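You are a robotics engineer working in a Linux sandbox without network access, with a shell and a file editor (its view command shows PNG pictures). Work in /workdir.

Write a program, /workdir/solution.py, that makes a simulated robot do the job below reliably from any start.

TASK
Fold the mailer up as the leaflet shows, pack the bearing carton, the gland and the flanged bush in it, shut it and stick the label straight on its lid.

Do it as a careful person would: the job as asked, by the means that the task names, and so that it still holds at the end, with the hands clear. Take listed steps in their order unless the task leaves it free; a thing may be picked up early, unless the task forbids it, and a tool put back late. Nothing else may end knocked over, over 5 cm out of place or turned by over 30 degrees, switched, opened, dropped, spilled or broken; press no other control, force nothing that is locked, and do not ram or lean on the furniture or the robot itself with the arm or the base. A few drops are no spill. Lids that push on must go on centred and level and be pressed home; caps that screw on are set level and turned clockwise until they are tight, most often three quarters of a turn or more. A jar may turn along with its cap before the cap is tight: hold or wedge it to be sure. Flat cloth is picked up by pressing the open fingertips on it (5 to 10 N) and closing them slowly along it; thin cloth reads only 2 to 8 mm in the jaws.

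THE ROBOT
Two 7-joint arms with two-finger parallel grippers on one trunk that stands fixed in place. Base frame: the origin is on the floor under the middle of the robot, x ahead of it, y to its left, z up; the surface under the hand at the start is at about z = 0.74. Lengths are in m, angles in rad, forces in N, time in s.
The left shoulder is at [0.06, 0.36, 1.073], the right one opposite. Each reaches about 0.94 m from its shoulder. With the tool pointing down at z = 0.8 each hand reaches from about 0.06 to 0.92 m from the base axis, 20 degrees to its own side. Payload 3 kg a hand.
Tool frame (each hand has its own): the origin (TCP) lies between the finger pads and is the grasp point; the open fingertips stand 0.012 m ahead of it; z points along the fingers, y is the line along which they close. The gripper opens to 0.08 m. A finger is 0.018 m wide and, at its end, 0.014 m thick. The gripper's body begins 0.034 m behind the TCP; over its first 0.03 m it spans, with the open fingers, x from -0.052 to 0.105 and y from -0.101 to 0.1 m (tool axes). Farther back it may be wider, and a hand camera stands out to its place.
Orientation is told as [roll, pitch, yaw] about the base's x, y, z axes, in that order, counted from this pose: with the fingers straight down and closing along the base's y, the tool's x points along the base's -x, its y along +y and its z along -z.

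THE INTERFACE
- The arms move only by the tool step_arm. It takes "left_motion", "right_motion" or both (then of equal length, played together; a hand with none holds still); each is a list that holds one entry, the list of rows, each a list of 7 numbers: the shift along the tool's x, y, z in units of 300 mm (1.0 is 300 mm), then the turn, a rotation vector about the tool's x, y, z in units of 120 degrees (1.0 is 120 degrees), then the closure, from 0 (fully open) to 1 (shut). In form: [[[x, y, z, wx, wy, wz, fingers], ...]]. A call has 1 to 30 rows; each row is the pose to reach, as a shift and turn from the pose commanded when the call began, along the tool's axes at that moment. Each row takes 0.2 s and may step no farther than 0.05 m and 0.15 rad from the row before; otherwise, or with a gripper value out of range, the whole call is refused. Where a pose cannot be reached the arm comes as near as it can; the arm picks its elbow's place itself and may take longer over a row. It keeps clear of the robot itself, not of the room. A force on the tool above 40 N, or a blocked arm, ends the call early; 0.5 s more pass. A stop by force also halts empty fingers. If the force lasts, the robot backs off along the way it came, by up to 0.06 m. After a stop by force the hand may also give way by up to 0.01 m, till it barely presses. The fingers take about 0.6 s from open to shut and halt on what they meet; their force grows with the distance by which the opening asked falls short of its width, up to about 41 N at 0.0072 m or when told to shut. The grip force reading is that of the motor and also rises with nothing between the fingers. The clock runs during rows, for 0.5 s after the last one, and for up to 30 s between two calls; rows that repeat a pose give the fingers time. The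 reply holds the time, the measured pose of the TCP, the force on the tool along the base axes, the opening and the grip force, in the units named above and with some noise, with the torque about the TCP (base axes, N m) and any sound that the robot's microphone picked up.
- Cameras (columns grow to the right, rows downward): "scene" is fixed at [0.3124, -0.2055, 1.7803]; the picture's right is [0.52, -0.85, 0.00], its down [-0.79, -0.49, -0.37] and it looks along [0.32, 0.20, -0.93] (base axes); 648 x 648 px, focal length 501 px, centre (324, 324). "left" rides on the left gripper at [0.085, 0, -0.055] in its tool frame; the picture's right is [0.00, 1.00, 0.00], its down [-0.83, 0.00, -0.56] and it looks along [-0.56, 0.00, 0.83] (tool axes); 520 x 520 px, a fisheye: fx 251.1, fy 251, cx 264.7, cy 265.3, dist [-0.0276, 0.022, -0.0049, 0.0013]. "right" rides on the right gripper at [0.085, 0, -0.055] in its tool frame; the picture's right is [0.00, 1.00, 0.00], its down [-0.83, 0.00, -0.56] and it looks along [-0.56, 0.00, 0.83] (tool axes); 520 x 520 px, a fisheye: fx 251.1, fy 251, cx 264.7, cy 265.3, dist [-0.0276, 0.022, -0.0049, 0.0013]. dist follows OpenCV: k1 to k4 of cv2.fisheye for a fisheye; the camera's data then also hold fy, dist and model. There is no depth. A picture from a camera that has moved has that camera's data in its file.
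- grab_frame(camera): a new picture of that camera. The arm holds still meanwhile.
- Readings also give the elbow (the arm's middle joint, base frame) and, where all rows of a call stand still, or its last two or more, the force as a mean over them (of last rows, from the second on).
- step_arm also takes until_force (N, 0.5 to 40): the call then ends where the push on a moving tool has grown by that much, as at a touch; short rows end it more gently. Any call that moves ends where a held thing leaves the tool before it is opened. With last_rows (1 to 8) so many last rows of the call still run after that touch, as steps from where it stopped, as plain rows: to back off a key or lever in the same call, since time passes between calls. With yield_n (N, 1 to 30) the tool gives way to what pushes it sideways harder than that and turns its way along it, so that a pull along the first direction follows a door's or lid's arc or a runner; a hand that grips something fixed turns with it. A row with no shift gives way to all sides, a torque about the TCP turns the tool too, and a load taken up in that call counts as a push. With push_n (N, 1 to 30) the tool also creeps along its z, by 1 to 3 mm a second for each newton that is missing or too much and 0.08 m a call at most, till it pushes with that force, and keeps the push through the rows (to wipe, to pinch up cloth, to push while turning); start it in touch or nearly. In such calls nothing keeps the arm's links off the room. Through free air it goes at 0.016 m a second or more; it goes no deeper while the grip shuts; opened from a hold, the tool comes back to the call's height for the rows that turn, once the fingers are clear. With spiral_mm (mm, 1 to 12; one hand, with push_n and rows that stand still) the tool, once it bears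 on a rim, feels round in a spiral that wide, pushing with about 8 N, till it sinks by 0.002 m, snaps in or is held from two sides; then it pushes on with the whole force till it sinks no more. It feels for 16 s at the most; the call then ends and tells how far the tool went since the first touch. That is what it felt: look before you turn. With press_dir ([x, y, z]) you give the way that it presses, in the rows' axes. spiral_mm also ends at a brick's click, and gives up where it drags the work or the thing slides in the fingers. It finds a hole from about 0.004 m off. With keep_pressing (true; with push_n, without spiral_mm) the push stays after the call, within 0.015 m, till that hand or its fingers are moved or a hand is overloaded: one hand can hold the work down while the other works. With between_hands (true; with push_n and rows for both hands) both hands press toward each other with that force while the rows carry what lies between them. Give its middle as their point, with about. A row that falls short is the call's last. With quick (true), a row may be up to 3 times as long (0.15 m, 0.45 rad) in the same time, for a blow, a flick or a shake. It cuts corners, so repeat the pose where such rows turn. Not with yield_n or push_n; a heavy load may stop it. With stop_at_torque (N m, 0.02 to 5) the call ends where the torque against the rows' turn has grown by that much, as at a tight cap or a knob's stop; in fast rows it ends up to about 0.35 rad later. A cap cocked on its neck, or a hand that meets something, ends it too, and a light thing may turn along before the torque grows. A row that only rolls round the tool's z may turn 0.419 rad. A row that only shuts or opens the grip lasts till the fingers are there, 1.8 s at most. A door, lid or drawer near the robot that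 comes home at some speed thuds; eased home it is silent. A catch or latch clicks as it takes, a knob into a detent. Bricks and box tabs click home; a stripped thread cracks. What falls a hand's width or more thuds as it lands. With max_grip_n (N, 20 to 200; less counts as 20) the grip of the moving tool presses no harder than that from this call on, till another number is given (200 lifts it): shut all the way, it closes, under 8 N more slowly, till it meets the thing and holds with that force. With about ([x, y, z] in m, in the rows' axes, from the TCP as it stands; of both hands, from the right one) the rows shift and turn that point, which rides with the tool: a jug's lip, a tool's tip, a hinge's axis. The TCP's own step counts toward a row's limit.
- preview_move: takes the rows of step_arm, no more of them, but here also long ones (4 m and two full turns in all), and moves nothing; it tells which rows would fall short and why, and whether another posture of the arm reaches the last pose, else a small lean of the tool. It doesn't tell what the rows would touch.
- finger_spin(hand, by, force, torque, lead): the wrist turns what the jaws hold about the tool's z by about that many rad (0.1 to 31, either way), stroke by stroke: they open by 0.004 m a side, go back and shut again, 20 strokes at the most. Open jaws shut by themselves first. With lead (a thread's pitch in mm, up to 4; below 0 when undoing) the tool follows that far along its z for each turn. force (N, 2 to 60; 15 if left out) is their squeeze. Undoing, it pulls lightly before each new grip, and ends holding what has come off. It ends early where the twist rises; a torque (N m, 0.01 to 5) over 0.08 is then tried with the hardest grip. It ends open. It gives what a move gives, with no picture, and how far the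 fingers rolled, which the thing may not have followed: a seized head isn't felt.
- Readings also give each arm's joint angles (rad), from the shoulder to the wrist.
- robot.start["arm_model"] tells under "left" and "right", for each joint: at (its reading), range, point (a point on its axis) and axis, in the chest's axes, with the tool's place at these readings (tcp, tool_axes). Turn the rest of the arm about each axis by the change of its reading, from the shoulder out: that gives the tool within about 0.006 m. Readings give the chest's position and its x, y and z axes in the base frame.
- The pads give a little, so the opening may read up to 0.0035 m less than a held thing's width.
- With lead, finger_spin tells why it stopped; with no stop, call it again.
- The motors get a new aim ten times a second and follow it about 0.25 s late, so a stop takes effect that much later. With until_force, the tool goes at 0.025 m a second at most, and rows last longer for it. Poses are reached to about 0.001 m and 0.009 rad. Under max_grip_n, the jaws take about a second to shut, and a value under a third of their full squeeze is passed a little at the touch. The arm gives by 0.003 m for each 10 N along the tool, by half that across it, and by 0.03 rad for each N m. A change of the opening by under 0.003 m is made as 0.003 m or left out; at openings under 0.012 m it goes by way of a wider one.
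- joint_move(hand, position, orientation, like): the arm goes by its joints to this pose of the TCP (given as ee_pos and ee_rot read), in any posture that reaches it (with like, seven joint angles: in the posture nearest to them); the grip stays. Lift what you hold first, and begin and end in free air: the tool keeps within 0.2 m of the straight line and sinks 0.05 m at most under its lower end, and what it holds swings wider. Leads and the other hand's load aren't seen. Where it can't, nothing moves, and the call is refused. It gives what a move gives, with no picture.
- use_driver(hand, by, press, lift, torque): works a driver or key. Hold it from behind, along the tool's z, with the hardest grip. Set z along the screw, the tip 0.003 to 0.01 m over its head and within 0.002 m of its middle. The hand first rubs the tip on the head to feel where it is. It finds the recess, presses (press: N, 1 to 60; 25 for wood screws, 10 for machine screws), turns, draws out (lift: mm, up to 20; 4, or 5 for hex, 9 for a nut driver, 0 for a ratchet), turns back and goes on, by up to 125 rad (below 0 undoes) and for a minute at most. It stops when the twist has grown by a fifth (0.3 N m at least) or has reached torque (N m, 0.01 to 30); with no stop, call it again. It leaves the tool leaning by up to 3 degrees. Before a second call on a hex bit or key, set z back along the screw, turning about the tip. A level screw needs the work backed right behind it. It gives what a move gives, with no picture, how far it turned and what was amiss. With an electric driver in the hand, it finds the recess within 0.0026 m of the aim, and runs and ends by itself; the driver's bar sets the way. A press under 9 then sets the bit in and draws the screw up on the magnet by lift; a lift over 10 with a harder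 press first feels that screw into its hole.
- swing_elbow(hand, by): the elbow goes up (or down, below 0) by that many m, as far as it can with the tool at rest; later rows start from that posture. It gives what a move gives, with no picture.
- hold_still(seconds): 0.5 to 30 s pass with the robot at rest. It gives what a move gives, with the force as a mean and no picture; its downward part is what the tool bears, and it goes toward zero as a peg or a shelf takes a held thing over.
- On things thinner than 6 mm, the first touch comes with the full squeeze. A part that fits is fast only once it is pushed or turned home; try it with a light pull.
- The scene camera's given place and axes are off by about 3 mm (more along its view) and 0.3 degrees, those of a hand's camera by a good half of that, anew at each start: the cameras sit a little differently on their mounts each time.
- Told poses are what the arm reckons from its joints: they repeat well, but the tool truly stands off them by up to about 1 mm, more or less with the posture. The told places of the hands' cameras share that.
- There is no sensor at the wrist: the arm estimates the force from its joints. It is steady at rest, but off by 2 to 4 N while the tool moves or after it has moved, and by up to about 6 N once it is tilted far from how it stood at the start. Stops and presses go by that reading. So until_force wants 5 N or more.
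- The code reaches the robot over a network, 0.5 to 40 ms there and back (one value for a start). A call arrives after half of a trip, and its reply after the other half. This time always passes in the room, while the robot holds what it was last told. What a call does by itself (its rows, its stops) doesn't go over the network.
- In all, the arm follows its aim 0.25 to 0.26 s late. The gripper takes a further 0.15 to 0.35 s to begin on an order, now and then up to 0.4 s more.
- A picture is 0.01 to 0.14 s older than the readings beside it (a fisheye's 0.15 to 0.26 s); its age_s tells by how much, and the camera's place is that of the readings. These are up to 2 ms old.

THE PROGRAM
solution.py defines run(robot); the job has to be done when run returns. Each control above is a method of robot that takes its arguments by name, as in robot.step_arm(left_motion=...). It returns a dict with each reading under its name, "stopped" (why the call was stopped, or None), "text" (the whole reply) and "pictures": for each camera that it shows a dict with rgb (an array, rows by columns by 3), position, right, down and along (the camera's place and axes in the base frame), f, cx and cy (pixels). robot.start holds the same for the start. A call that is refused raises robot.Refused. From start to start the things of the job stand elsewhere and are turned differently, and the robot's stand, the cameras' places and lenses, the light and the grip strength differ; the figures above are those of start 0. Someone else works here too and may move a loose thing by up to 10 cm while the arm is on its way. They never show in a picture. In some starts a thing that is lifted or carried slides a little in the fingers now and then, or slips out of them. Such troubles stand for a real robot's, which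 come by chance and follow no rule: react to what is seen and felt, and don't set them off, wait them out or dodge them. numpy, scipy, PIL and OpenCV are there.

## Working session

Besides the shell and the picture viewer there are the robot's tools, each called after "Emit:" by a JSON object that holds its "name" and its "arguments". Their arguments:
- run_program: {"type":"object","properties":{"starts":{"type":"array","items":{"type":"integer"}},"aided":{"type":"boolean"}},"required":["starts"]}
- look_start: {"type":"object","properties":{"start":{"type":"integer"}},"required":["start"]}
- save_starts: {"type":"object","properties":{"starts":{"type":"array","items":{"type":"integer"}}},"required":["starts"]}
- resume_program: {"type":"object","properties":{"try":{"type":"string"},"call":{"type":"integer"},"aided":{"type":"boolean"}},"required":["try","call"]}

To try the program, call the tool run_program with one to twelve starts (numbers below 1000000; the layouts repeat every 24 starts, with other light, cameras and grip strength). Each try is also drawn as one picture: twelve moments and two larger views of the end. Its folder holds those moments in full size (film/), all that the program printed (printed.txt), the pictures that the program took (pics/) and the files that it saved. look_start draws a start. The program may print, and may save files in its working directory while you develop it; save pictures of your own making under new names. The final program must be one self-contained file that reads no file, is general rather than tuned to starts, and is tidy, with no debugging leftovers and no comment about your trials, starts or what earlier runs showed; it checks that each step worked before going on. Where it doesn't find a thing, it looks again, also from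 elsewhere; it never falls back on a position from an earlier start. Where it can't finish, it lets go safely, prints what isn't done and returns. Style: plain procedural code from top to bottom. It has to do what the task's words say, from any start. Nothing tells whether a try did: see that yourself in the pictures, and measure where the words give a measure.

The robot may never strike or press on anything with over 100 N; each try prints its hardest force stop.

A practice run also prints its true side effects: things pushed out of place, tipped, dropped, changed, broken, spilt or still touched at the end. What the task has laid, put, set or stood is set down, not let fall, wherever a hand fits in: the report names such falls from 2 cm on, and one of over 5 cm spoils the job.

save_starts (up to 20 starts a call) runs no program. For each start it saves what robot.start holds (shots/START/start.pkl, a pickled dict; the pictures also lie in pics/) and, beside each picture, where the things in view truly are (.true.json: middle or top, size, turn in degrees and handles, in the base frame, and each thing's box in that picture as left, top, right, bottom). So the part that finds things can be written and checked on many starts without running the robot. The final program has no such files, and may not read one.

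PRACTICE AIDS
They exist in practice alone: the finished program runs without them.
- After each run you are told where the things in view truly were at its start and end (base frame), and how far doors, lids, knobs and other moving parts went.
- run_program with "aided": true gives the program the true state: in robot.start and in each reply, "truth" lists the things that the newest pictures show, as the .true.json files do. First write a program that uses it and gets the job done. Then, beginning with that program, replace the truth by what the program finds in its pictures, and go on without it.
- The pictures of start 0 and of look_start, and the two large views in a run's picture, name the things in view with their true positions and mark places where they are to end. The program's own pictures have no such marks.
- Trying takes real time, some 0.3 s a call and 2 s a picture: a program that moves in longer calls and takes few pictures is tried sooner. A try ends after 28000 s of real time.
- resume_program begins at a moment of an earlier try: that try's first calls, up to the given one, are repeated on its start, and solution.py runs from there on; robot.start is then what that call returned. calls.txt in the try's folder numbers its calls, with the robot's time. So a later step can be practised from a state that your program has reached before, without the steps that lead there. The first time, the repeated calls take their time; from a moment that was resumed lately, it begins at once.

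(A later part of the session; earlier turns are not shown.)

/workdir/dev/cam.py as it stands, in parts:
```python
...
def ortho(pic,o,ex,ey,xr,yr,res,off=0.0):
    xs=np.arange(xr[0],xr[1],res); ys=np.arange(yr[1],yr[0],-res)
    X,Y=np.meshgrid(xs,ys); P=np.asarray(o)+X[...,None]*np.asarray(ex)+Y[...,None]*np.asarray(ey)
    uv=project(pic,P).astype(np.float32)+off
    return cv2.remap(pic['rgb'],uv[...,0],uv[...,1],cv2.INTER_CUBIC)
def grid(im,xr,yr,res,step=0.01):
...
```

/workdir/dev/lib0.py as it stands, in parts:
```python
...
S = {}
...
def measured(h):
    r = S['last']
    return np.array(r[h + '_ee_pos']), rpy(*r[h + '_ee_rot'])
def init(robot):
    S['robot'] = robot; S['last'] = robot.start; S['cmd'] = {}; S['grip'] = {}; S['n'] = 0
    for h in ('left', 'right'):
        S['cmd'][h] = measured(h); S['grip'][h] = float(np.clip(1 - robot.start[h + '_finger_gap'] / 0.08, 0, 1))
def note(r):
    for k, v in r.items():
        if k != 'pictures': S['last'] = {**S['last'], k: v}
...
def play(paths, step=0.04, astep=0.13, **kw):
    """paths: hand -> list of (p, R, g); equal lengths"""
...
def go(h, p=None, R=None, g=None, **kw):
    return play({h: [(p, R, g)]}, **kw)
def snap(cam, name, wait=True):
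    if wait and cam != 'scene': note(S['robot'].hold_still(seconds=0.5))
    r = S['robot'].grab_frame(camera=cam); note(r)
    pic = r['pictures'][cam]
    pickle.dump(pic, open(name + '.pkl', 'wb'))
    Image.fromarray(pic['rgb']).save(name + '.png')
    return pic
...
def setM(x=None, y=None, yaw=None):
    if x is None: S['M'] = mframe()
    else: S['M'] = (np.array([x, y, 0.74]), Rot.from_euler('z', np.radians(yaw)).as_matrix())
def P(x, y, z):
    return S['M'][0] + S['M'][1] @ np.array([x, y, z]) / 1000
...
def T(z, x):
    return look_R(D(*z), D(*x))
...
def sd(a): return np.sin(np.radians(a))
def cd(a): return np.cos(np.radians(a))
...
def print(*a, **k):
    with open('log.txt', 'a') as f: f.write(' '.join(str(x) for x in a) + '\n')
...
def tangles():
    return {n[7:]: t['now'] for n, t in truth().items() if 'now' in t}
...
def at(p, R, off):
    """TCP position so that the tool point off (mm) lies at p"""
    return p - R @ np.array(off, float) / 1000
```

```bash
cd /workdir; ls; ls dev runs; cat dev/lib0.py; cat dev/e2.py
```

```text
__pycache__
dev
pics
runs
shots
solution.py
start0
dev:
a.png
cam.py
e1.py
e2.py
lib0.py
log.sh
m.png
m2.png
mk.sh
montage.py

runs:
003_start4
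004_start4
005_start4
006_start4
007_start4
008_start4
009_start4
010_start4
011_start4
012_start4
013_start4
014_start4
015_start4
016_start4
import numpy as np, pickle, json
from scipy.spatial.transform import Rotation as Rot
from PIL import Image
R0 = np.diag([-1.0, 1.0, -1.0])
S = {}
def rpy(r, p, y):
    return Rot.from_euler('xyz', [r, p, y]).as_matrix() @ R0
def deg(r, p, y):
    return rpy(*np.radians([r, p, y]))
def to_rpy(R):
    return Rot.from_matrix(R @ R0.T).as_euler('xyz')
def look_R(z, x_hint):
    z = np.array(z, float); z /= np.linalg.norm(z)
    x = np.array(x_hint, float); x -= z * (x @ z); x /= np.linalg.norm(x)
    return np.column_stack([x, np.cross(z, x), z])
def measured(h):
    r = S['last']
    return np.array(r[h + '_ee_pos']), rpy(*r[h + '_ee_rot'])
def init(robot):
    S['robot'] = robot; S['last'] = robot.start; S['cmd'] = {}; S['grip'] = {}; S['n'] = 0
    for h in ('left', 'right'):
        S['cmd'][h] = measured(h); S['grip'][h] = float(np.clip(1 - robot.start[h + '_finger_gap'] / 0.08, 0, 1))
def note(r):
    for k, v in r.items():
        if k != 'pictures': S['last'] = {**S['last'], k: v}
def interp(a, b, step, astep):
    (p0, Ra, g0), (p1, Rb, g1) = a, b
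    w = Rot.from_matrix(Ra.T @ Rb).as_rotvec()
    n = int(max(1, np.ceil(np.linalg.norm(p1 - p0) / step - 1e-6), np.ceil(np.linalg.norm(w) / astep - 1e-6)))
    return n
def play(paths, step=0.04, astep=0.13, **kw):
    """paths: hand -> list of (p, R, g); equal lengths"""
    hands = list(paths)
    cur = {h: (*S['cmd'][h], S['grip'][h]) for h in hands}
    rows = {h: [] for h in hands}
    for i in range(len(paths[hands[0]])):
        nxt = {}
        for h in hands:
            p, R, g = paths[h][i]
            nxt[h] = (cur[h][0] if p is None else np.array(p, float), cur[h][1] if R is None else R, cur[h][2] if g is None else g)
        n = max(interp(cur[h], nxt[h], step, astep) for h in hands)
        for h in hands:
            w = Rot.from_matrix(cur[h][1].T @ nxt[h][1]).as_rotvec()
            for k in range(1, n + 1):
                t = k / n
                rows[h].append((cur[h][0] + t * (nxt[h][0] - cur[h][0]), cur[h][1] @ Rot.from_rotvec(w * t).as_matrix(), cur[h][2] + t * (nxt[h][2] - cur[h][2])))
        cur = nxt
    N = len(rows[hands[0]]); i = 0
    while i < N:
        j = min(N, i + 30)
        for h in hands:
            for k in range(i, j):
                if Rot.from_matrix(S['cmd'][h][1].T @ rows[h][k][1]).magnitude() > 2.0 or np.abs(S['cmd'][h][1].T @ (rows[h][k][0] - S['cmd'][h][0])).max() > 0.29:
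                    j = min(j, k); break
        args = {}
        for h in hands:
            p0, Ra = S['cmd'][h]
            args[h + '_motion'] = [[[*map(float, Ra.T @ (p - p0) / 0.3), *map(float, Rot.from_matrix(Ra.T @ R).as_rotvec() / np.radians(120)), float(g)] for p, R, g in rows[h][i:j]]]
        r = S['robot'].step_arm(**args, **kw); note(r); S['n'] += 1
        for h in hands:
            S['cmd'][h] = rows[h][j - 1][:2]; S['grip'][h] = rows[h][j - 1][2]
        if 'out of reach' in r['text'] and not r['stopped']:
            print('SHORT', [l for l in r['text'].split('\n') if 'out of reach' in l])
            for h in hands:
                if h + ' hand out of reach' in r['text']: S['cmd'][h] = measured(h)
        if r['stopped']:
            if 'until_force' not in kw: print('STOPPED', r['stopped'])
            for h in hands: S['cmd'][h] = measured(h)
            return r
        for h in hands:
            e = measured(h)[0] - S['cmd'][h][0]; ea = Rot.from_matrix(measured(h)[1].T @ S['cmd'][h][1]).magnitude()
            if np.linalg.norm(e) > 0.004 or ea > 0.04: print('  off', h, np.round(e * 1000, 1), round(ea, 3), extra(r))
        i = j
    return r
def go(h, p=None, R=None, g=None, **kw):
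    return play({h: [(p, R, g)]}, **kw)
def snap(cam, name, wait=True):
    if wait and cam != 'scene': note(S['robot'].hold_still(seconds=0.5))
    r = S['robot'].grab_frame(camera=cam); note(r)
    pic = r['pictures'][cam]
    pickle.dump(pic, open(name + '.pkl', 'wb'))
    Image.fromarray(pic['rgb']).save(name + '.png')
    return pic
def truth():
    return {t['name']: t for t in S['last'].get('truth', [])}
def show(tag=''):
    r = S['last']
    print(tag, 't=%.1f' % r['time'], *['| %s p=%s F=%s gap=%.4f' % (h[0], r[h + '_ee_pos'], r[h + '_wrist_force'], r[h + '_finger_gap']) for h in ('left', 'right')])

def extra(r):
    return [l for l in r['text'].split('\n') if not l.startswith(('left_', 'right_', 'chest', 'time', 'left joints allow', 'right joints allow'))]
def angles():
    return ' '.join('%s=%.0f' % (''.join(w[0] for w in n.split()[1:]) if n != 'mailer lid' else 'lid', t['now']) for n, t in sorted(truth().items()) if 'now' in t)
def mframe():
    t = truth()['mailer']; y = np.radians(t['yaw'])
    return np.array([*t['centre'][:2], 0.74]), Rot.from_euler('z', y).as_matrix()
def setM(x=None, y=None, yaw=None):
    if x is None: S['M'] = mframe()
    else: S['M'] = (np.array([x, y, 0.74]), Rot.from_euler('z', np.radians(yaw)).as_matrix())
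def P(x, y, z):
    return S['M'][0] + S['M'][1] @ np.array([x, y, z]) / 1000
def D(x, y, z):
    return S['M'][1] @ np.array([x, y, z], float)
def T(z, x):
    return look_R(D(*z), D(*x))
def inM(p):
    return S['M'][1].T @ (np.array(p) - S['M'][0]) * 1000
def sd(a): return np.sin(np.radians(a))
def cd(a): return np.cos(np.radians(a))
def st(tag=''):
    r = S['last']; t = truth().get('mailer')
    out = [tag]
    for h in ('left', 'right'):
        out.append('%s %s F%s g%.1f' % (h[0].upper(), np.round(inM(r[h + '_ee_pos']), 1).tolist(), np.round(S['M'][1].T @ r[h + '_wrist_force'], 1).tolist(), r[h + '_finger_gap'] * 1000))
    if t: out.append('M%s z%.0f t%.0f' % (rel(), inM(t['centre'])[2], t['tilt']))
    out.append(' '.join(a for a in angles().split() if not a.endswith(('=0', '=-0'))))
    snd = [l[:90] for l in extra(r) if l != 'taken' and 'by as much as was asked' not in l]
    print(' | '.join(out), snd if snd else '')
def print(*a, **k):
    with open('log.txt', 'a') as f: f.write(' '.join(str(x) for x in a) + '\n')
# name: parent, pivot, axis, centre
PAN = {'front wall': (None, (0, -59), (-1, 0), (0, -91.3)), 'back wall': (None, (0, 59), (1, 0), (0, 91.6)),
       'lid': ('back wall', (0, 124.1), (1, 0), (0, 181.4)), 'tuck flap': ('lid', (0, 238.7), (1, 0), (0, 267.7))}
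for s_, n_ in ((1, 'right'), (-1, 'left')):
    PAN[n_ + ' outer wall'] = (None, (s_ * 98.3, 0), (0, -s_), (s_ * 131, 0))
    PAN[n_ + ' wall top'] = (n_ + ' outer wall', (s_ * 163.3, 0), (0, -s_), (s_ * 166.8, 0))
    PAN[n_ + ' inner wall'] = (n_ + ' wall top', (s_ * 170, 0), (0, -s_), (s_ * 202.2, 0))
    PAN[n_ + ' front ear'] = ('front wall', (s_ * 94.9, -92.2), (0, -s_), (s_ * 121.3, -90.1))
    PAN[n_ + ' back ear'] = ('back wall', (s_ * 94.9, 92.3), (0, -s_), (s_ * 121.3, 90.2))
    PAN[n_ + ' lid wing'] = ('lid', (s_ * 86.9, 179.9), (0, -s_), (s_ * 111, 182.1))
def fkp(name, A, pt):
    pt = np.array(pt, float)
    while name:
        par, pv, ax, _ = PAN[name]; pv = np.array([*pv, 1.5])
        pt = pv + Rot.from_rotvec(np.array([*ax, 0.0]) * np.radians(A[name])).apply(pt - pv); name = par
    return pt
def tangles():
    return {n[7:]: t['now'] for n, t in truth().items() if 'now' in t}
def mframe():
    Tt = truth(); A = tangles(); a = [[0, 0, 1.5], [0, 4, 1.5]]; b = [Tt['mailer']['centre'], Tt['mailer inside']['top']] if 'mailer inside' in Tt else [Tt['mailer']['centre']]
    a = a[:len(b)]
    for n in A:
        for key, pt, nm in (('pivot', PAN[n][1], PAN[n][0]), ('centre', PAN[n][3], n)):
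            try: a.append(fkp(nm, A, [*pt, 1.5])); b.append(Tt['mailer ' + n][key])
            except KeyError: pass
    a = np.array(a)[:, :2] / 1000; b = np.array(b)[:, :2]; am = a.mean(0); bm = b.mean(0); a -= am; b = b - bm
    y = np.arctan2((a[:, 0] * b[:, 1] - a[:, 1] * b[:, 0]).sum(), (a * b).sum()) if np.abs(a).max() > 0.04 else np.radians(Tt['mailer']['yaw'])
    R = Rot.from_euler('z', y).as_matrix()
    return np.array([*(bm - R[:2, :2] @ am), 0.74]), R
def rel():
    o, R = mframe(); d = S['M'][1].T @ R
    return np.round([*inM(o)[:2], np.degrees(np.arctan2(d[1, 0], d[0, 0]))], 1).tolist()
def at(p, R, off):
    """TCP position so that the tool point off (mm) lies at p"""
    return p - R @ np.array(off, float) / 1000
def run(robot):
    init(robot); setM()
    RL=T([0.47,0,-1],[-1,0,0]); XR=75
    def pose(y,z,t):
        R=T([0,sd(t),-cd(t)],[1,0,0]); return (at(P(XR,y,z),R,[0,40*np.sign((R.T@D(0,-1,0))[1]),12]),R,0)
    def info(tag=''):
        p,R=measured('right'); off=np.array([0,40*np.sign((R.T@D(0,-1,0))[1]),12])/1000
        tip=inM(p+R@off); A=tangles(); e=64.5*sd(A['front wall'])
        F=S['M'][1].T@S['last']['right_wrist_force']; FL=S['M'][1].T@S['last']['left_wrist_force']
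        print(tag,' tip y %.1f z %.1f edge z %.1f d %.1f | F %.1f %.1f L %.1f %.1f | M %s'%(tip[1],tip[2],e,tip[2]-e,F[1],F[2],FL[1],FL[2],rel()),A['front wall'],A.get('back wall'),[l[:100] for l in extra(S['last'])])
    play({'left':[(P(-60,0,120),RL,0),(P(-25,0,25),RL,0)],'right':[pose(-130,100,2.5),pose(-130,30,2.5)]})
    snap('right','a0'); snap('scene','s0')
    for k,top in enumerate((10,20,35)):
        setM(); a0=tangles()['front wall']; print('try',k,a0)
        z0=-0.2
        play({'right':[pose(-129,8,2.5),pose(-128,z0,2.5),pose(-126,z0,2.5)],'left':[(P(-25,0,20),RL,0),(P(-25,0,9),RL,0),(P(-25,0,9),RL,0)]},step=0.008); info()
        L=64.5-2.5
        play({'right':[pose(-59-L*cd(a0),z0,2.5)]},step=0.002); info()
        for th in (2,4,7,10,15,20,25,30,35):
            if th>top: break
            if th<a0+1: continue
            play({'right':[pose(-59-(L-th/20)*cd(th)-1.5*sd(th),z0+64.5*(sd(th)-sd(a0)),2.5)]},step=0.003); info(th)
            if th>5 and tangles()['front wall']<th/2: break
        play({'right':[pose(-140,30,2.5)]}); go('left',P(-25,0,22)); info('released')
```

```bash
cd /workdir; cat dev/cam.py dev/mk.sh dev/log.sh dev/montage.py; ls shots/4 shots/4/pics; python3 -c "
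import json
d=json.load(open('shots/4/pics/000_scene.true.json'))
print(json.dumps(d)[:6000])"
```

```text
import numpy as np, cv2, pickle
def project(pic, P):
    P=np.asarray(P,float); d=P-np.asarray(pic['position'])
    x=d@np.asarray(pic['right']); y=d@np.asarray(pic['down']); z=d@np.asarray(pic['along'])
    if pic.get('model')=='fisheye':
        r=np.hypot(x,y); th=np.arctan2(r,z); k=pic['dist']; t2=th*th
        td=th*(1+t2*(k[0]+t2*(k[1]+t2*(k[2]+t2*k[3])))); s=td/np.maximum(r,1e-9)
        return np.stack([pic['f']*x*s+pic['cx'],pic['fy']*y*s+pic['cy']],-1)
    z=np.maximum(z,1e-6)
    return np.stack([pic['f']*x/z+pic['cx'],pic['f']*y/z+pic['cy']],-1)
def ortho(pic,o,ex,ey,xr,yr,res,off=0.0):
    xs=np.arange(xr[0],xr[1],res); ys=np.arange(yr[1],yr[0],-res)
    X,Y=np.meshgrid(xs,ys); P=np.asarray(o)+X[...,None]*np.asarray(ex)+Y[...,None]*np.asarray(ey)
    uv=project(pic,P).astype(np.float32)+off
    return cv2.remap(pic['rgb'],uv[...,0],uv[...,1],cv2.INTER_CUBIC)
def grid(im,xr,yr,res,step=0.01):
    im=im.copy(); ov=im.copy()
    for x in np.arange(np.ceil(xr[0]/step),xr[1]/step):
        c=int(round((x*step-xr[0])/res)); cv2.line(ov,(c,0),(c,im.shape[0]),(255,255,0) if x%5==0 else (255,255,255),1)
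        if x%5==0: cv2.putText(im,'%d'%round(x*step*1000),(c+2,12),0,0.45,(0,0,0),1)
    for y in np.arange(np.ceil(yr[0]/step),yr[1]/step):
        c=int(round((yr[1]-y*step)/res)); cv2.line(ov,(0,c),(im.shape[1],c),(255,255,0) if y%5==0 else (255,255,255),1)
        if y%5==0: cv2.putText(im,'%d'%round(y*step*1000),(2,c-2),0,0.45,(0,0,0),1)
    return cv2.addWeighted(im,0.75,ov,0.25,0)
#!/bin/bash
cd /workdir; cat "$@" > solution.py; python3 -m py_compile solution.py
#!/bin/bash
cd /workdir; d=$(ls -d runs/* | tail -1); date; echo $d; cat $d/log.txt
import sys, numpy as np
from PIL import Image, ImageDraw
def montage(files, out, cols=3, size=None, crop=None):
    ims=[Image.open(f).convert('RGB') for f in files]
    if crop: ims=[i.crop(crop) for i in ims]
    if size: ims=[i.resize((size,int(size*i.size[1]/i.size[0])),Image.LANCZOS) for i in ims]
    w=max(i.size[0] for i in ims);h=max(i.size[1] for i in ims)
    rows=(len(ims)+cols-1)//cols
    M=Image.new('RGB',(w*cols,h*rows))
    for k,i in enumerate(ims):
        d=ImageDraw.Draw(i); d.text((3,3),'/'.join(files[k].split('/')[-3:]),fill=(255,255,0))
        M.paste(i,((k%cols)*w,(k//cols)*h))
    M.save(out)
if __name__=='__main__':
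    montage(sys.argv[4:],sys.argv[1],int(sys.argv[2]),int(sys.argv[3]))
shots/4:
pics
start.pkl

shots/4/pics:
000_left.json
000_left.png
000_left.true.json
000_right.json
000_right.png
000_right.true.json
000_scene.json
000_scene.png
000_scene.true.json
{"time_s": 0.0, "things": [{"name": "mailer", "centre": [0.451, -0.084, 0.741], "size": [0.196, 0.118, 0.003], "yaw": -91.0, "tilt": 0, "foot_top_z": [0.74, 0.743], "box": [293, 296, 420, 403]}, {"name": "bearing carton", "centre": [0.571, 0.138, 0.748], "size": [0.05, 0.05, 0.017], "yaw": 106.0, "tilt": 0, "foot_top_z": [0.74, 0.757], "box": [256, 224, 288, 256]}, {"name": "mailer inside", "top": [0.455, -0.084, 0.743], "size": [0.152, 0.091], "yaw": -91.0}, {"name": "gland", "centre": [0.397, 0.25, 0.748], "size": [0.036, 0.042, 0.016], "yaw": 152.0, "tilt": 0, "foot_top_z": [0.74, 0.756], "box": [163, 290, 188, 312]}, {"name": "flanged bush", "centre": [0.311, 0.153, 0.749], "size": [0.038, 0.038, 0.018], "yaw": 173.0, "tilt": 0, "foot_top_z": [0.74, 0.758], "box": [193, 356, 215, 377]}, {"name": "label", "centre": [0.534, -0.365, 0.815], "size": [0.06, 0.08, 0.0], "yaw": -95.0, "tilt": 0, "foot_top_z": [0.815, 0.816]}, {"name": "mailer right inner wall", "centre": [0.447, -0.286, 0.741], "handles": [[0.446, -0.31, 0.741]], "moves": "turns", "axis": [-1.0, 0.02, 0.0], "pivot": [0.447, -0.254, 0.741], "now": 0.0, "shut_open": [90.0, 0.0], "box": [453, 361, 469, 368]}, {"name": "mailer right wall top", "centre": [0.447, -0.25, 0.741], "moves": "turns", "axis": [-1.0, 0.02, 0.0], "pivot": [0.448, -0.247, 0.741], "now": 0.0, "shut_open": [90.0, 0.0], "box": [448, 359, 456, 369]}, {"name": "label feeder", "centre": [0.576, -0.369, 0.777], "size": [0.12, 0.118, 0.075], "yaw": -95.0, "tilt": 0, "foot_top_z": [0.74, 0.815], "box":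 [501, 299, 550, 333]}, {"name": "mailer right outer wall", "centre": [0.448, -0.215, 0.741], "moves": "turns", "axis": [-1.0, 0.02, 0.0], "pivot": [0.449, -0.182, 0.741], "now": -0.0, "shut_open": [90.0, 0.0], "box": [393, 342, 454, 414]}, {"name": "mailer right back ear", "centre": [0.539, -0.207, 0.741], "handles": [[0.534, -0.227, 0.741]], "moves": "turns", "axis": [-1.0, 0.02, 0.0], "pivot": [0.541, -0.181, 0.741], "now": 0.0, "shut_open": [90.0, 0.0], "box": [419, 310, 448, 352]}, {"name": "mailer left lid wing", "centre": [0.636, 0.023, 0.741], "handles": [[0.648, 0.047, 0.741]], "moves": "turns", "axis": [1.0, -0.02, 0.0], "pivot": [0.633, -0.001, 0.741], "now": 0.0, "shut_open": [90.0, 0.0], "box": [326, 213, 366, 266]}, {"name": "mailer left back ear", "centre": [0.544, 0.036, 0.741], "handles": [[0.54, 0.056, 0.741]], "moves": "turns", "axis": [1.0, -0.02, 0.0], "pivot": [0.545, 0.009, 0.741], "now": 0.0, "shut_open": [90.0, 0.0], "box": [297, 261, 337, 296]}, {"name": "mailer left inner wall", "centre": [0.456, 0.118, 0.741], "handles": [[0.456, 0.143, 0.741]], "moves": "turns", "axis": [1.0, -0.02, 0.0], "pivot": [0.455, 0.086, 0.741], "now": 0.0, "shut_open": [90.0, 0.0], "box": [227, 268, 285, 336]}, {"name": "mailer right front ear", "centre": [0.358, -0.203, 0.741], "handles": [[0.362, -0.224, 0.741]], "moves": "turns", "axis": [-1.0, 0.02, 0.0], "pivot": [0.357, -0.176, 0.741], "now": -0.0, "shut_open": [90.0, 0.0], "box": [377, 403, 414, 440]}, {"name": "mailer left wall top", "centre": [0.455, 0.083, 0.741], "moves": "turns", "axis": [1.0, -0.02, 0.0], "pivot": [0.455, 0.08, 0.741], "now": 0.0, "shut_open": [90.0, 0.0], "box": [257, 282, 288, 338]}]}
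```

View /workdir/start0/pics/000_scene.png

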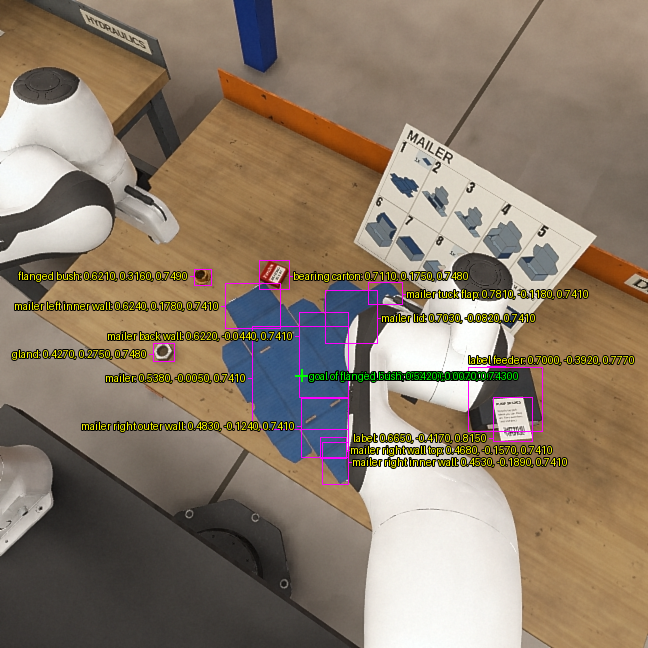

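```bash
cd /workdir; ls runs/016_start4 runs/016_start4/film; cat runs/016_start4/log.txt | grep -v '  off'; cat runs/011_start4/log.txt | grep -v '  off' | head -70
```

```text
runs/016_start4:
a0.pkl
a0.png
calls.txt
film
film.png
log.txt
pics
printed.txt
s0.pkl
s0.png
solution.py

runs/016_start4/film:
00_0s.png
01_0s.png
02_5s.png
03_5s.png
04_10s.png
05_10s.png
06_16s.png
07_16s.png
08_22s.png
09_22s.png
10_27s.png
11_27s.png
try 0 0.0
  tip y -126.5 z 0.5 edge z 0.0 d 0.5 | F 2.0 2.2 L -7.6 20.7 | M [0.0, 0.0, -0.0] 0.0 0.0 []
  tip y -123.4 z 0.5 edge z 0.0 d 0.5 | F -2.1 3.7 L -6.5 20.2 | M [0.0, 0.5, 0.2] 0.0 0.0 []
2  tip y -122.5 z 1.9 edge z 1.4 d 0.6 | F -3.4 -2.4 L -6.4 20.3 | M [-0.0, 0.7, 0.2] 1.2 0.0 []
4  tip y -122.1 z 3.8 edge z 3.0 d 0.8 | F -3.0 -3.6 L -5.0 16.8 | M [-0.0, 1.0, 0.3] 2.7 0.0 []
7  tip y -120.8 z 7.8 edge z 1.2 d 6.5 | F 1.8 -3.3 L -6.4 19.9 | M [-0.0, 1.2, 0.4] 1.1 0.0 []
released  tip y -140.2 z 29.9 edge z 1.2 d 28.6 | F 4.2 -0.7 L -1.9 1.1 | M [-0.0, 1.1, 0.4] 1.1 -0.0 []
try 1 1.1
  tip y -126.8 z 0.6 edge z 1.2 d -0.6 | F -3.3 5.3 L -6.2 22.4 | M [0.0, 0.0, -0.0] 1.1 -0.0 []
  tip y -123.0 z 0.3 edge z 0.9 d -0.6 | F -1.1 3.0 L -5.0 21.3 | M [0.2, 0.6, 0.1] 0.8 0.0 []
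4  tip y -122.4 z 1.7 edge z 2.1 d -0.4 | F -1.8 -3.5 L -5.8 20.6 | M [0.1, 1.0, 0.3] 1.9 0.0 []
7  tip y -122.1 z 5.9 edge z 6.0 d -0.0 | F -1.9 -2.5 L -5.2 20.3 | M [0.1, 1.0, 0.3] 5.3 0.0 []
10  tip y -121.6 z 8.6 edge z 8.2 d 0.4 | F -2.3 -2.1 L -5.7 20.5 | M [0.1, 1.4, 0.4] 7.3 0.0 []
STOPPED stopped in row 2 (left hand): the force on the tool passed its limit at 40 N (the readings are from after the stop); the commanded pose is now the measured one
15  tip y -121.0 z 8.7 edge z 0.2 d 8.5 | F 2.4 0.6 L -1.6 2.4 | M [-0.2, 1.6, 0.5] 0.2 -0.0 ['stops so far: 1, the hardest at 40 N', 'stopped in row 2 (left hand): the force on the tool passed its limit at 40 N (the readings are from ']
released  tip y -140.1 z 30.4 edge z 0.2 d 30.2 | F 3.4 -1.0 L -1.9 0.3 | M [-0.1, 1.7, 0.5] 0.2 -0.0 ['stops so far: 1, the hardest at 40 N']
try 2 0.2
  tip y -126.3 z 0.5 edge z 0.2 d 0.3 | F 0.6 1.7 L -1.0 3.6 | M [0.0, 0.0, -0.0] 0.2 -0.0 ['stops so far: 1, the hardest at 40 N']
  tip y -121.2 z 0.7 edge z 0.0 d 0.7 | F 1.1 -0.1 L -1.0 2.9 | M [-0.6, 2.0, 0.7] 0.0 -0.0 ['stops so far: 1, the hardest at 40 N']
2  tip y -121.3 z 2.2 edge z 0.2 d 2.0 | F 1.2 1.4 L -1.9 4.1 | M [-0.6, 2.0, 0.7] 0.2 -0.0 ['stops so far: 1, the hardest at 40 N']
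4  tip y -121.3 z 4.1 edge z 0.2 d 3.9 | F 2.4 -0.2 L -1.7 2.9 | M [-0.6, 2.0, 0.7] 0.2 -0.0 ['stops so far: 1, the hardest at 40 N']
7  tip y -121.0 z 8.1 edge z 0.2 d 7.9 | F 0.8 0.2 L -1.8 3.2 | M [-0.6, 2.0, 0.7] 0.2 -0.0 ['stops so far: 1, the hardest at 40 N']
released  tip y -139.9 z 30.7 edge z 0.2 d 30.5 | F 2.8 -1.7 L -1.6 -1.4 | M [-0.6, 2.1, 0.7] 0.2 -0.0 ['stops so far: 1, the hardest at 40 N']
side -0.7 2 0.35 0 11
 low | L [-0.8, 171.8, 14.8] F[-0.8, -1.5, 5.7] g80.0 | R [25.5, -131.3, 11.9] F[-0.0, -3.1, 0.8] g0.0 | M[0.2, 1.1, 0.1] z2 t0 |  
 lift | L [-0.9, 171.8, 14.8] F[-2.0, -0.3, 5.2] g80.0 | R [24.9, -120.3, 41.1] F[1.1, 3.5, -2.0] g0.0 | M[0.5, 2.5, 0.4] z2 t0 |  
side -0.7 2 0.35 0 12.5
 low | L [-0.6, 171.3, 14.8] F[0.1, 0.1, 7.6] g80.0 | R [25.0, -131.6, 12.2] F[1.2, -1.1, 1.9] g0.0 | M[0.5, 1.1, 0.0] z2 t0 |  
 lift | L [-0.8, 171.5, 14.8] F[-0.4, -0.7, 6.3] g80.0 | R [24.7, -120.3, 41.9] F[2.0, 0.6, -0.7] g0.0 | M[0.5, 2.2, 0.2] z2 t0 |  
side -0.7 2 0.35 35 11
 low | L [-0.2, 170.9, 14.7] F[-3.1, -2.8, 9.7] g80.0 | R [25.1, -131.6, 11.9] F[2.7, -3.9, 3.1] g0.0 | M[0.4, 1.1, -0.0] z2 t0 |  
 lift | L [-0.5, 171.8, 14.8] F[-2.3, -1.2, 8.4] g80.0 | R [24.9, -124.8, 34.8] F[0.7, 1.9, 0.4] g0.0 | M[0.8, 2.5, 0.3] z2 t0 |  
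side -0.7 2 0.15 0 11
 low | L [0.0, 171.6, 14.7] F[-1.5, -0.5, 7.7] g80.0 | R [24.9, -131.3, 12.1] F[1.1, -1.9, -0.1] g0.0 | M[0.3, 1.3, 0.0] z2 t0 |  
 lift | L [-0.1, 172.1, 14.7] F[-0.6, 0.5, 5.3] g80.0 | R [25.6, -125.7, 41.4] F[-1.2, 0.9, -0.5] g0.0 | M[0.9, 2.1, 0.3] z2 t0 |  
pad -0.7 2 0.35 0 11
 low | L [0.5, 171.3, 14.7] F[-1.0, -0.5, 6.7] g80.0 | R [25.4, -83.4, 14.1] F[0.8, -2.1, -0.2] g80.0 | M[0.5, 0.9, 0.0] z2 t0 |  
 lift | L [0.2, 172.0, 15.0] F[-2.3, 2.8, 6.7] g80.0 | R [24.9, -71.3, 43.4] F[2.5, 1.2, -1.1] g80.0 | M[0.7, 5.8, 0.3] z2 t0 |  
pad -0.7 2 0.35 0 12.5
 low | L [-0.2, 171.4, 14.8] F[-0.8, -1.6, 5.2] g80.0 | R [25.3, -82.9, 14.1] F[0.6, -2.7, 0.7] g80.0 | M[0.1, 1.4, 0.1] z2 t0 |  
 lift | L [-0.4, 171.5, 14.8] F[-2.0, -2.2, 4.5] g80.0 | R [24.9, -71.5, 44.2] F[0.5, 1.7, -1.5] g80.0 | M[0.1, 4.7, 0.2] z2 t0 |  
pad -0.7 2 0.35 35 11
 low | L [0.1, 171.2, 14.8] F[-1.2, -1.1, 6.7] g80.0 | R [25.2, -83.2, 14.1] F[1.2, -2.2, 2.9] g80.0 | M[0.3, 1.1, 0.1] z2 t0 |  
 lift | L [-0.4, 172.3, 14.8] F[0.5, 2.0, 6.6] g80.0 | R [24.8, -90.0, 64.1] F[-0.8, -5.4, -1.0] g80.0 | M[-0.3, 7.6, 0.1] z13 t8 | bw=4 fw=2 lid=3 
pad -0.7 2 0.15 35 11
 low | L [0.3, 171.5, 14.7] F[-1.5, -0.3, 6.6] g80.0 | R [25.1, -83.4, 14.2] F[-0.2, -3.4, -0.4] g80.0 | M[0.2, 0.9, -0.0] z2 t0 | fw=1 
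 lift | L [0.2, 172.4, 14.8] F[-1.5, 2.0, 6.2] g80.0 | R [24.7, -92.1, 64.2] F[-0.3, 2.4, -0.4] g80.0 | M[-0.3, 3.1, -0.1] z16 t9 | bw=4 fw=1 lid=4 
```

```bash
cd /workdir; python3 - <<'E'
import sys; sys.path.insert(0,'dev')
from cam import *
from PIL import Image
ims=[]
for s in (4,):
    st=pickle.load(open(f'shots/{s}/start.pkl','rb'))
    for c in ('scene','left'):
        pic=st['pictures'][c]
        xr=(-0.8,0.6); yr=(0.0,1.0)
        im=ortho(pic,[0,0,0.74],[0,-1,0],[1,0,0],xr,yr,0.002)
        ims.append(grid(im,xr,yr,0.002,0.02))
Image.fromarray(np.hstack(ims)).save('dev/a.png')
E
```

```text
(no output)
```

View /workdir/dev/a.png

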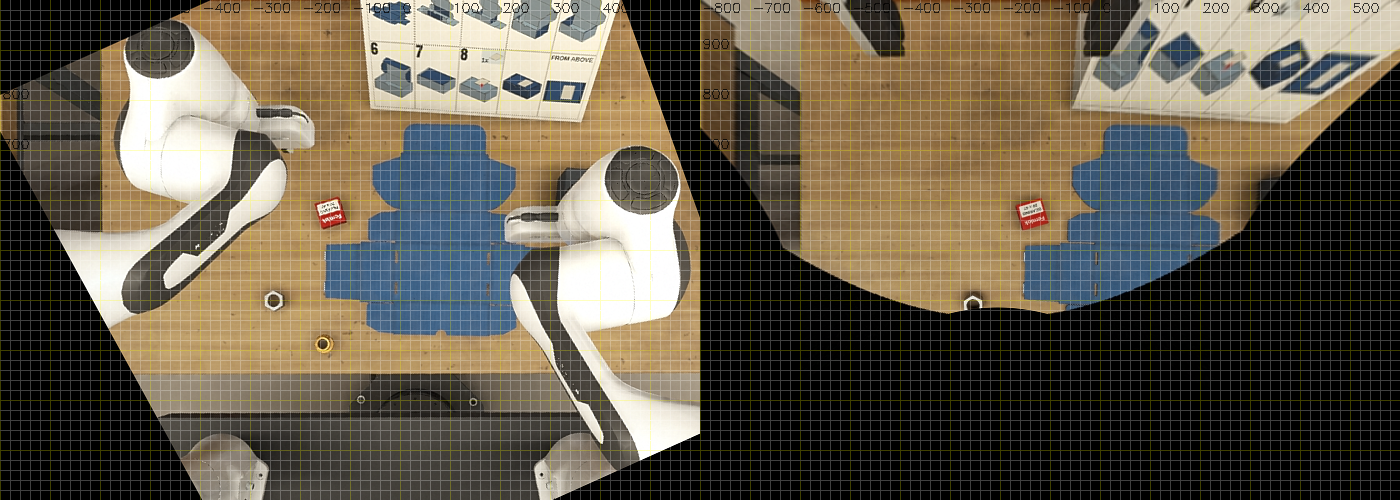

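```bash
cd /workdir; python3 - <<'E'
s=open('dev/lib0.py').read()
s=s.replace("            for h in hands: S['cmd'][h] = measured(h)\n            return r","            for h in (hands if 'until_force' in kw and 'limit' not in r['stopped'] else ('left','right')): S['cmd'][h] = measured(h)\n            return r")
open('dev/lib0.py','w').write(s)
E
cat > dev/e3.py <<'E'
def run(robot):
    init(robot); setM()
    RL=T([0,0,-1],[0,1,0])
    play({'left':[(P(0,40,120),RL,0),(P(0,40,25),RL,0)]})
    go('left',P(0,40,10),step=0.005)
    snap('left','a0'); snap('scene','s0'); st('pressed')
    go('left',P(40,40-100,10),step=0.015); st('dragged')
    go('left',P(40,-60,40)); setM()
    RL=T([0,-0.3,-1],[0,1,0])
    play({'left':[(P(0,48,40),RL,0),(P(0,48,11),RL,0)]},step=0.01)
    R=T([0,sd(35),-cd(35)],[0,1,0])
    def Q(th,r=50): return (at(P(0,-59-r*cd(th)-1.5*sd(th),1.5+r*sd(th)-1.5*cd(th)),R,[9,0,12]),R,1)
    def q(y,z): return (at(P(0,y,z),R,[9,0,12]),R,1)
    play({'right':[q(-135,150),q(-135,10)]})
    play({'right':[q(-132,-6),q(-112,-6)]},step=0.008); snap('right','a1'); snap('scene','s1'); st('under')
    cur=0
    for top in (5,15,30,50,70,90,105,120,135,150):
        a=list(range(cur,top+1,5))
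        r=play({'right':[Q(t) for t in a]},step=0.008); st('at %d'%top)
        if r['stopped']: break
        a0=tangles()['front wall']
        while cur!=-5 or True:
            cur=max(top-60,-5)
            break
        play({'right':[Q(t) for t in range(top,cur-1,-5)]},step=0.008); st('  back %d'%cur)
        print('RESULT',a0,tangles()['front wall'])
    note(robot.hold_still(seconds=10)); st('10s')
    snap('scene','s2')
E
dev/mk.sh dev/lib0.py dev/e3.py
```

```text
(no output)
```

Emit:
{"name": "run_program", "arguments": {"starts": [4], "aided": true}}

```text
start 4: the program crashed; ended at 8 s after 4 calls; force stops 0; side effects: none; picture: runs/017_start4/film.png
truly, at the start (base frame, m): mailer middle [0.451, -0.084, 0.741], turned -91.0 degrees; bearing carton middle [0.571, 0.138, 0.748], turned 106.0 degrees; mailer inside top [0.455, -0.084, 0.743], turned -91.0 degrees; gland middle [0.397, 0.25, 0.748], turned 152.0 degrees; flanged bush middle [0.311, 0.153, 0.749], turned 173.0 degrees; label middle [0.534, -0.365, 0.815], turned -95.0 degrees; mailer right inner wall middle [0.447, -0.286, 0.741], turned to 0.0 degrees (shut 90.0, open 0.0); mailer right wall top middle [0.447, -0.25, 0.741], turned to 0.0 degrees (shut 90.0, open 0.0); label feeder middle [0.576, -0.369, 0.777], turned -95.0 degrees; mailer right outer wall middle [0.448, -0.215, 0.741], turned to -0.0 degrees (shut 90.0, open 0.0); mailer right back ear middle [0.539, -0.207, 0.741], turned to 0.0 degrees (shut 90.0, open 0.0); mailer left lid wing middle [0.636, 0.023, 0.741], turned to 0.0 degrees (shut 90.0, open 0.0); mailer left back ear middle [0.544, 0.036, 0.741], turned to 0.0 degrees (shut 90.0, open 0.0); mailer left inner wall middle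 [0.456, 0.118, 0.741], turned to 0.0 degrees (shut 90.0, open 0.0); mailer right front ear middle [0.358, -0.203, 0.741], turned to -0.0 degrees (shut 90.0, open 0.0); mailer left wall top middle [0.455, 0.083, 0.741], turned to 0.0 degrees (shut 90.0, open 0.0)
truly, at the end (base frame, m): mailer middle [0.451, -0.084, 0.741], turned -91.0 degrees; bearing carton middle [0.571, 0.138, 0.748], turned 106.0 degrees; mailer inside top [0.455, -0.084, 0.743], turned -91.0 degrees; gland middle [0.397, 0.25, 0.748], turned 152.0 degrees; flanged bush middle [0.311, 0.153, 0.749], turned 173.0 degrees; label middle [0.534, -0.365, 0.815], turned -95.0 degrees; mailer left back ear middle [0.544, 0.036, 0.741], turned to 0.0 degrees (shut 90.0, open 0.0); mailer back wall middle [0.543, -0.086, 0.741], turned to -0.0 degrees (shut 90.0, open 0.0); mailer left outer wall middle [0.454, 0.047, 0.741], turned to -0.0 degrees (shut 90.0, open 0.0); mailer left wall top middle [0.455, 0.083, 0.741], turned to 0.0 degrees (shut 90.0, open 0.0); mailer left lid wing middle [0.636, 0.023, 0.741], turned to 0.0 degrees (shut 90.0, open 0.0); mailer lid middle [0.633, -0.088, 0.741], turned to -0.0 degrees (shut 90.0, open 0.0); mailer left inner wall middle [0.456, 0.118, 0.741], turned to 0.0 degrees (shut 90.0, open 0.0); mailer left front ear middle [0.364, 0.04, 0.741], turned to -0.0 degrees (shut 90.0, open 0.0); mailer front wall middle [0.36, -0.082, 0.741], turned to 0.0 degrees (shut 90.0, open 0.0); mailer right back ear middle [0.539, -0.207, 0.741], turned to 0.0 degrees (shut 90.0, open 0.0)
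truly, parts that move: mailer right inner wall turns from 90 (shut) to 0 (open) degrees: 0 at the start, 0 to 0 on the way, 0 at the end; mailer right wall top turns from 90 (shut) to 0 (open) degrees: 0 at the start, 0 to 0 on the way, 0 at the end; mailer right outer wall turns from 90 (shut) to 0 (open) degrees: -0 at the start, -0 to -0 on the way, -0 at the end; mailer right back ear turns from 90 (shut) to 0 (open) degrees: 0 at the start, 0 to 0 on the way, 0 at the end; mailer left lid wing turns from 90 (shut) to 0 (open) degrees: 0 at the start, 0 to 0 on the way, 0 at the end; mailer left back ear turns from 90 (shut) to 0 (open) degrees: 0 at the start, 0 to 0 on the way, 0 at the end; mailer left inner wall turns from 90 (shut) to 0 (open) degrees: 0 at the start, 0 to 0 on the way, 0 at the end; mailer right front ear turns from 90 (shut) to 0 (open) degrees: -0 at the start, -0 to -0 on the way, -0 at the end
Traceback (most recent call last):
  File "solution.py", line 160, in run
    go('left',P(0,40,10),step=0.005)
    ~~^^^^^^^^^^^^^^^^^^^^^^^^^^^^^^
  File "solution.py", line 76, in go
    return play({h: [(p, R, g)]}, **kw)
  File "solution.py", line 59, in play
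    r = S['robot'].step_arm(**args, **kw); note(r); S['n'] += 1
Refused: row 1 steps farther than a row can; nothing moved
```

```bash
cd /workdir; dev/log.sh | grep -v '  off' | cut -c1-260
```

```text
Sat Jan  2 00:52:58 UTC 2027
runs/017_start4
SHORT ['left hand out of reach, approached as far as the arm can: row 2 (row 2: joint 7 at its end (1 is at the shoulder); short by 0.006 m and 0.07 rad)']
SHORT ['left hand out of reach, approached as far as the arm can: row 3 (row 3: joint 2, 7 at its end (1 is at the shoulder); short by 0.006 m and 0.017 rad)']
```

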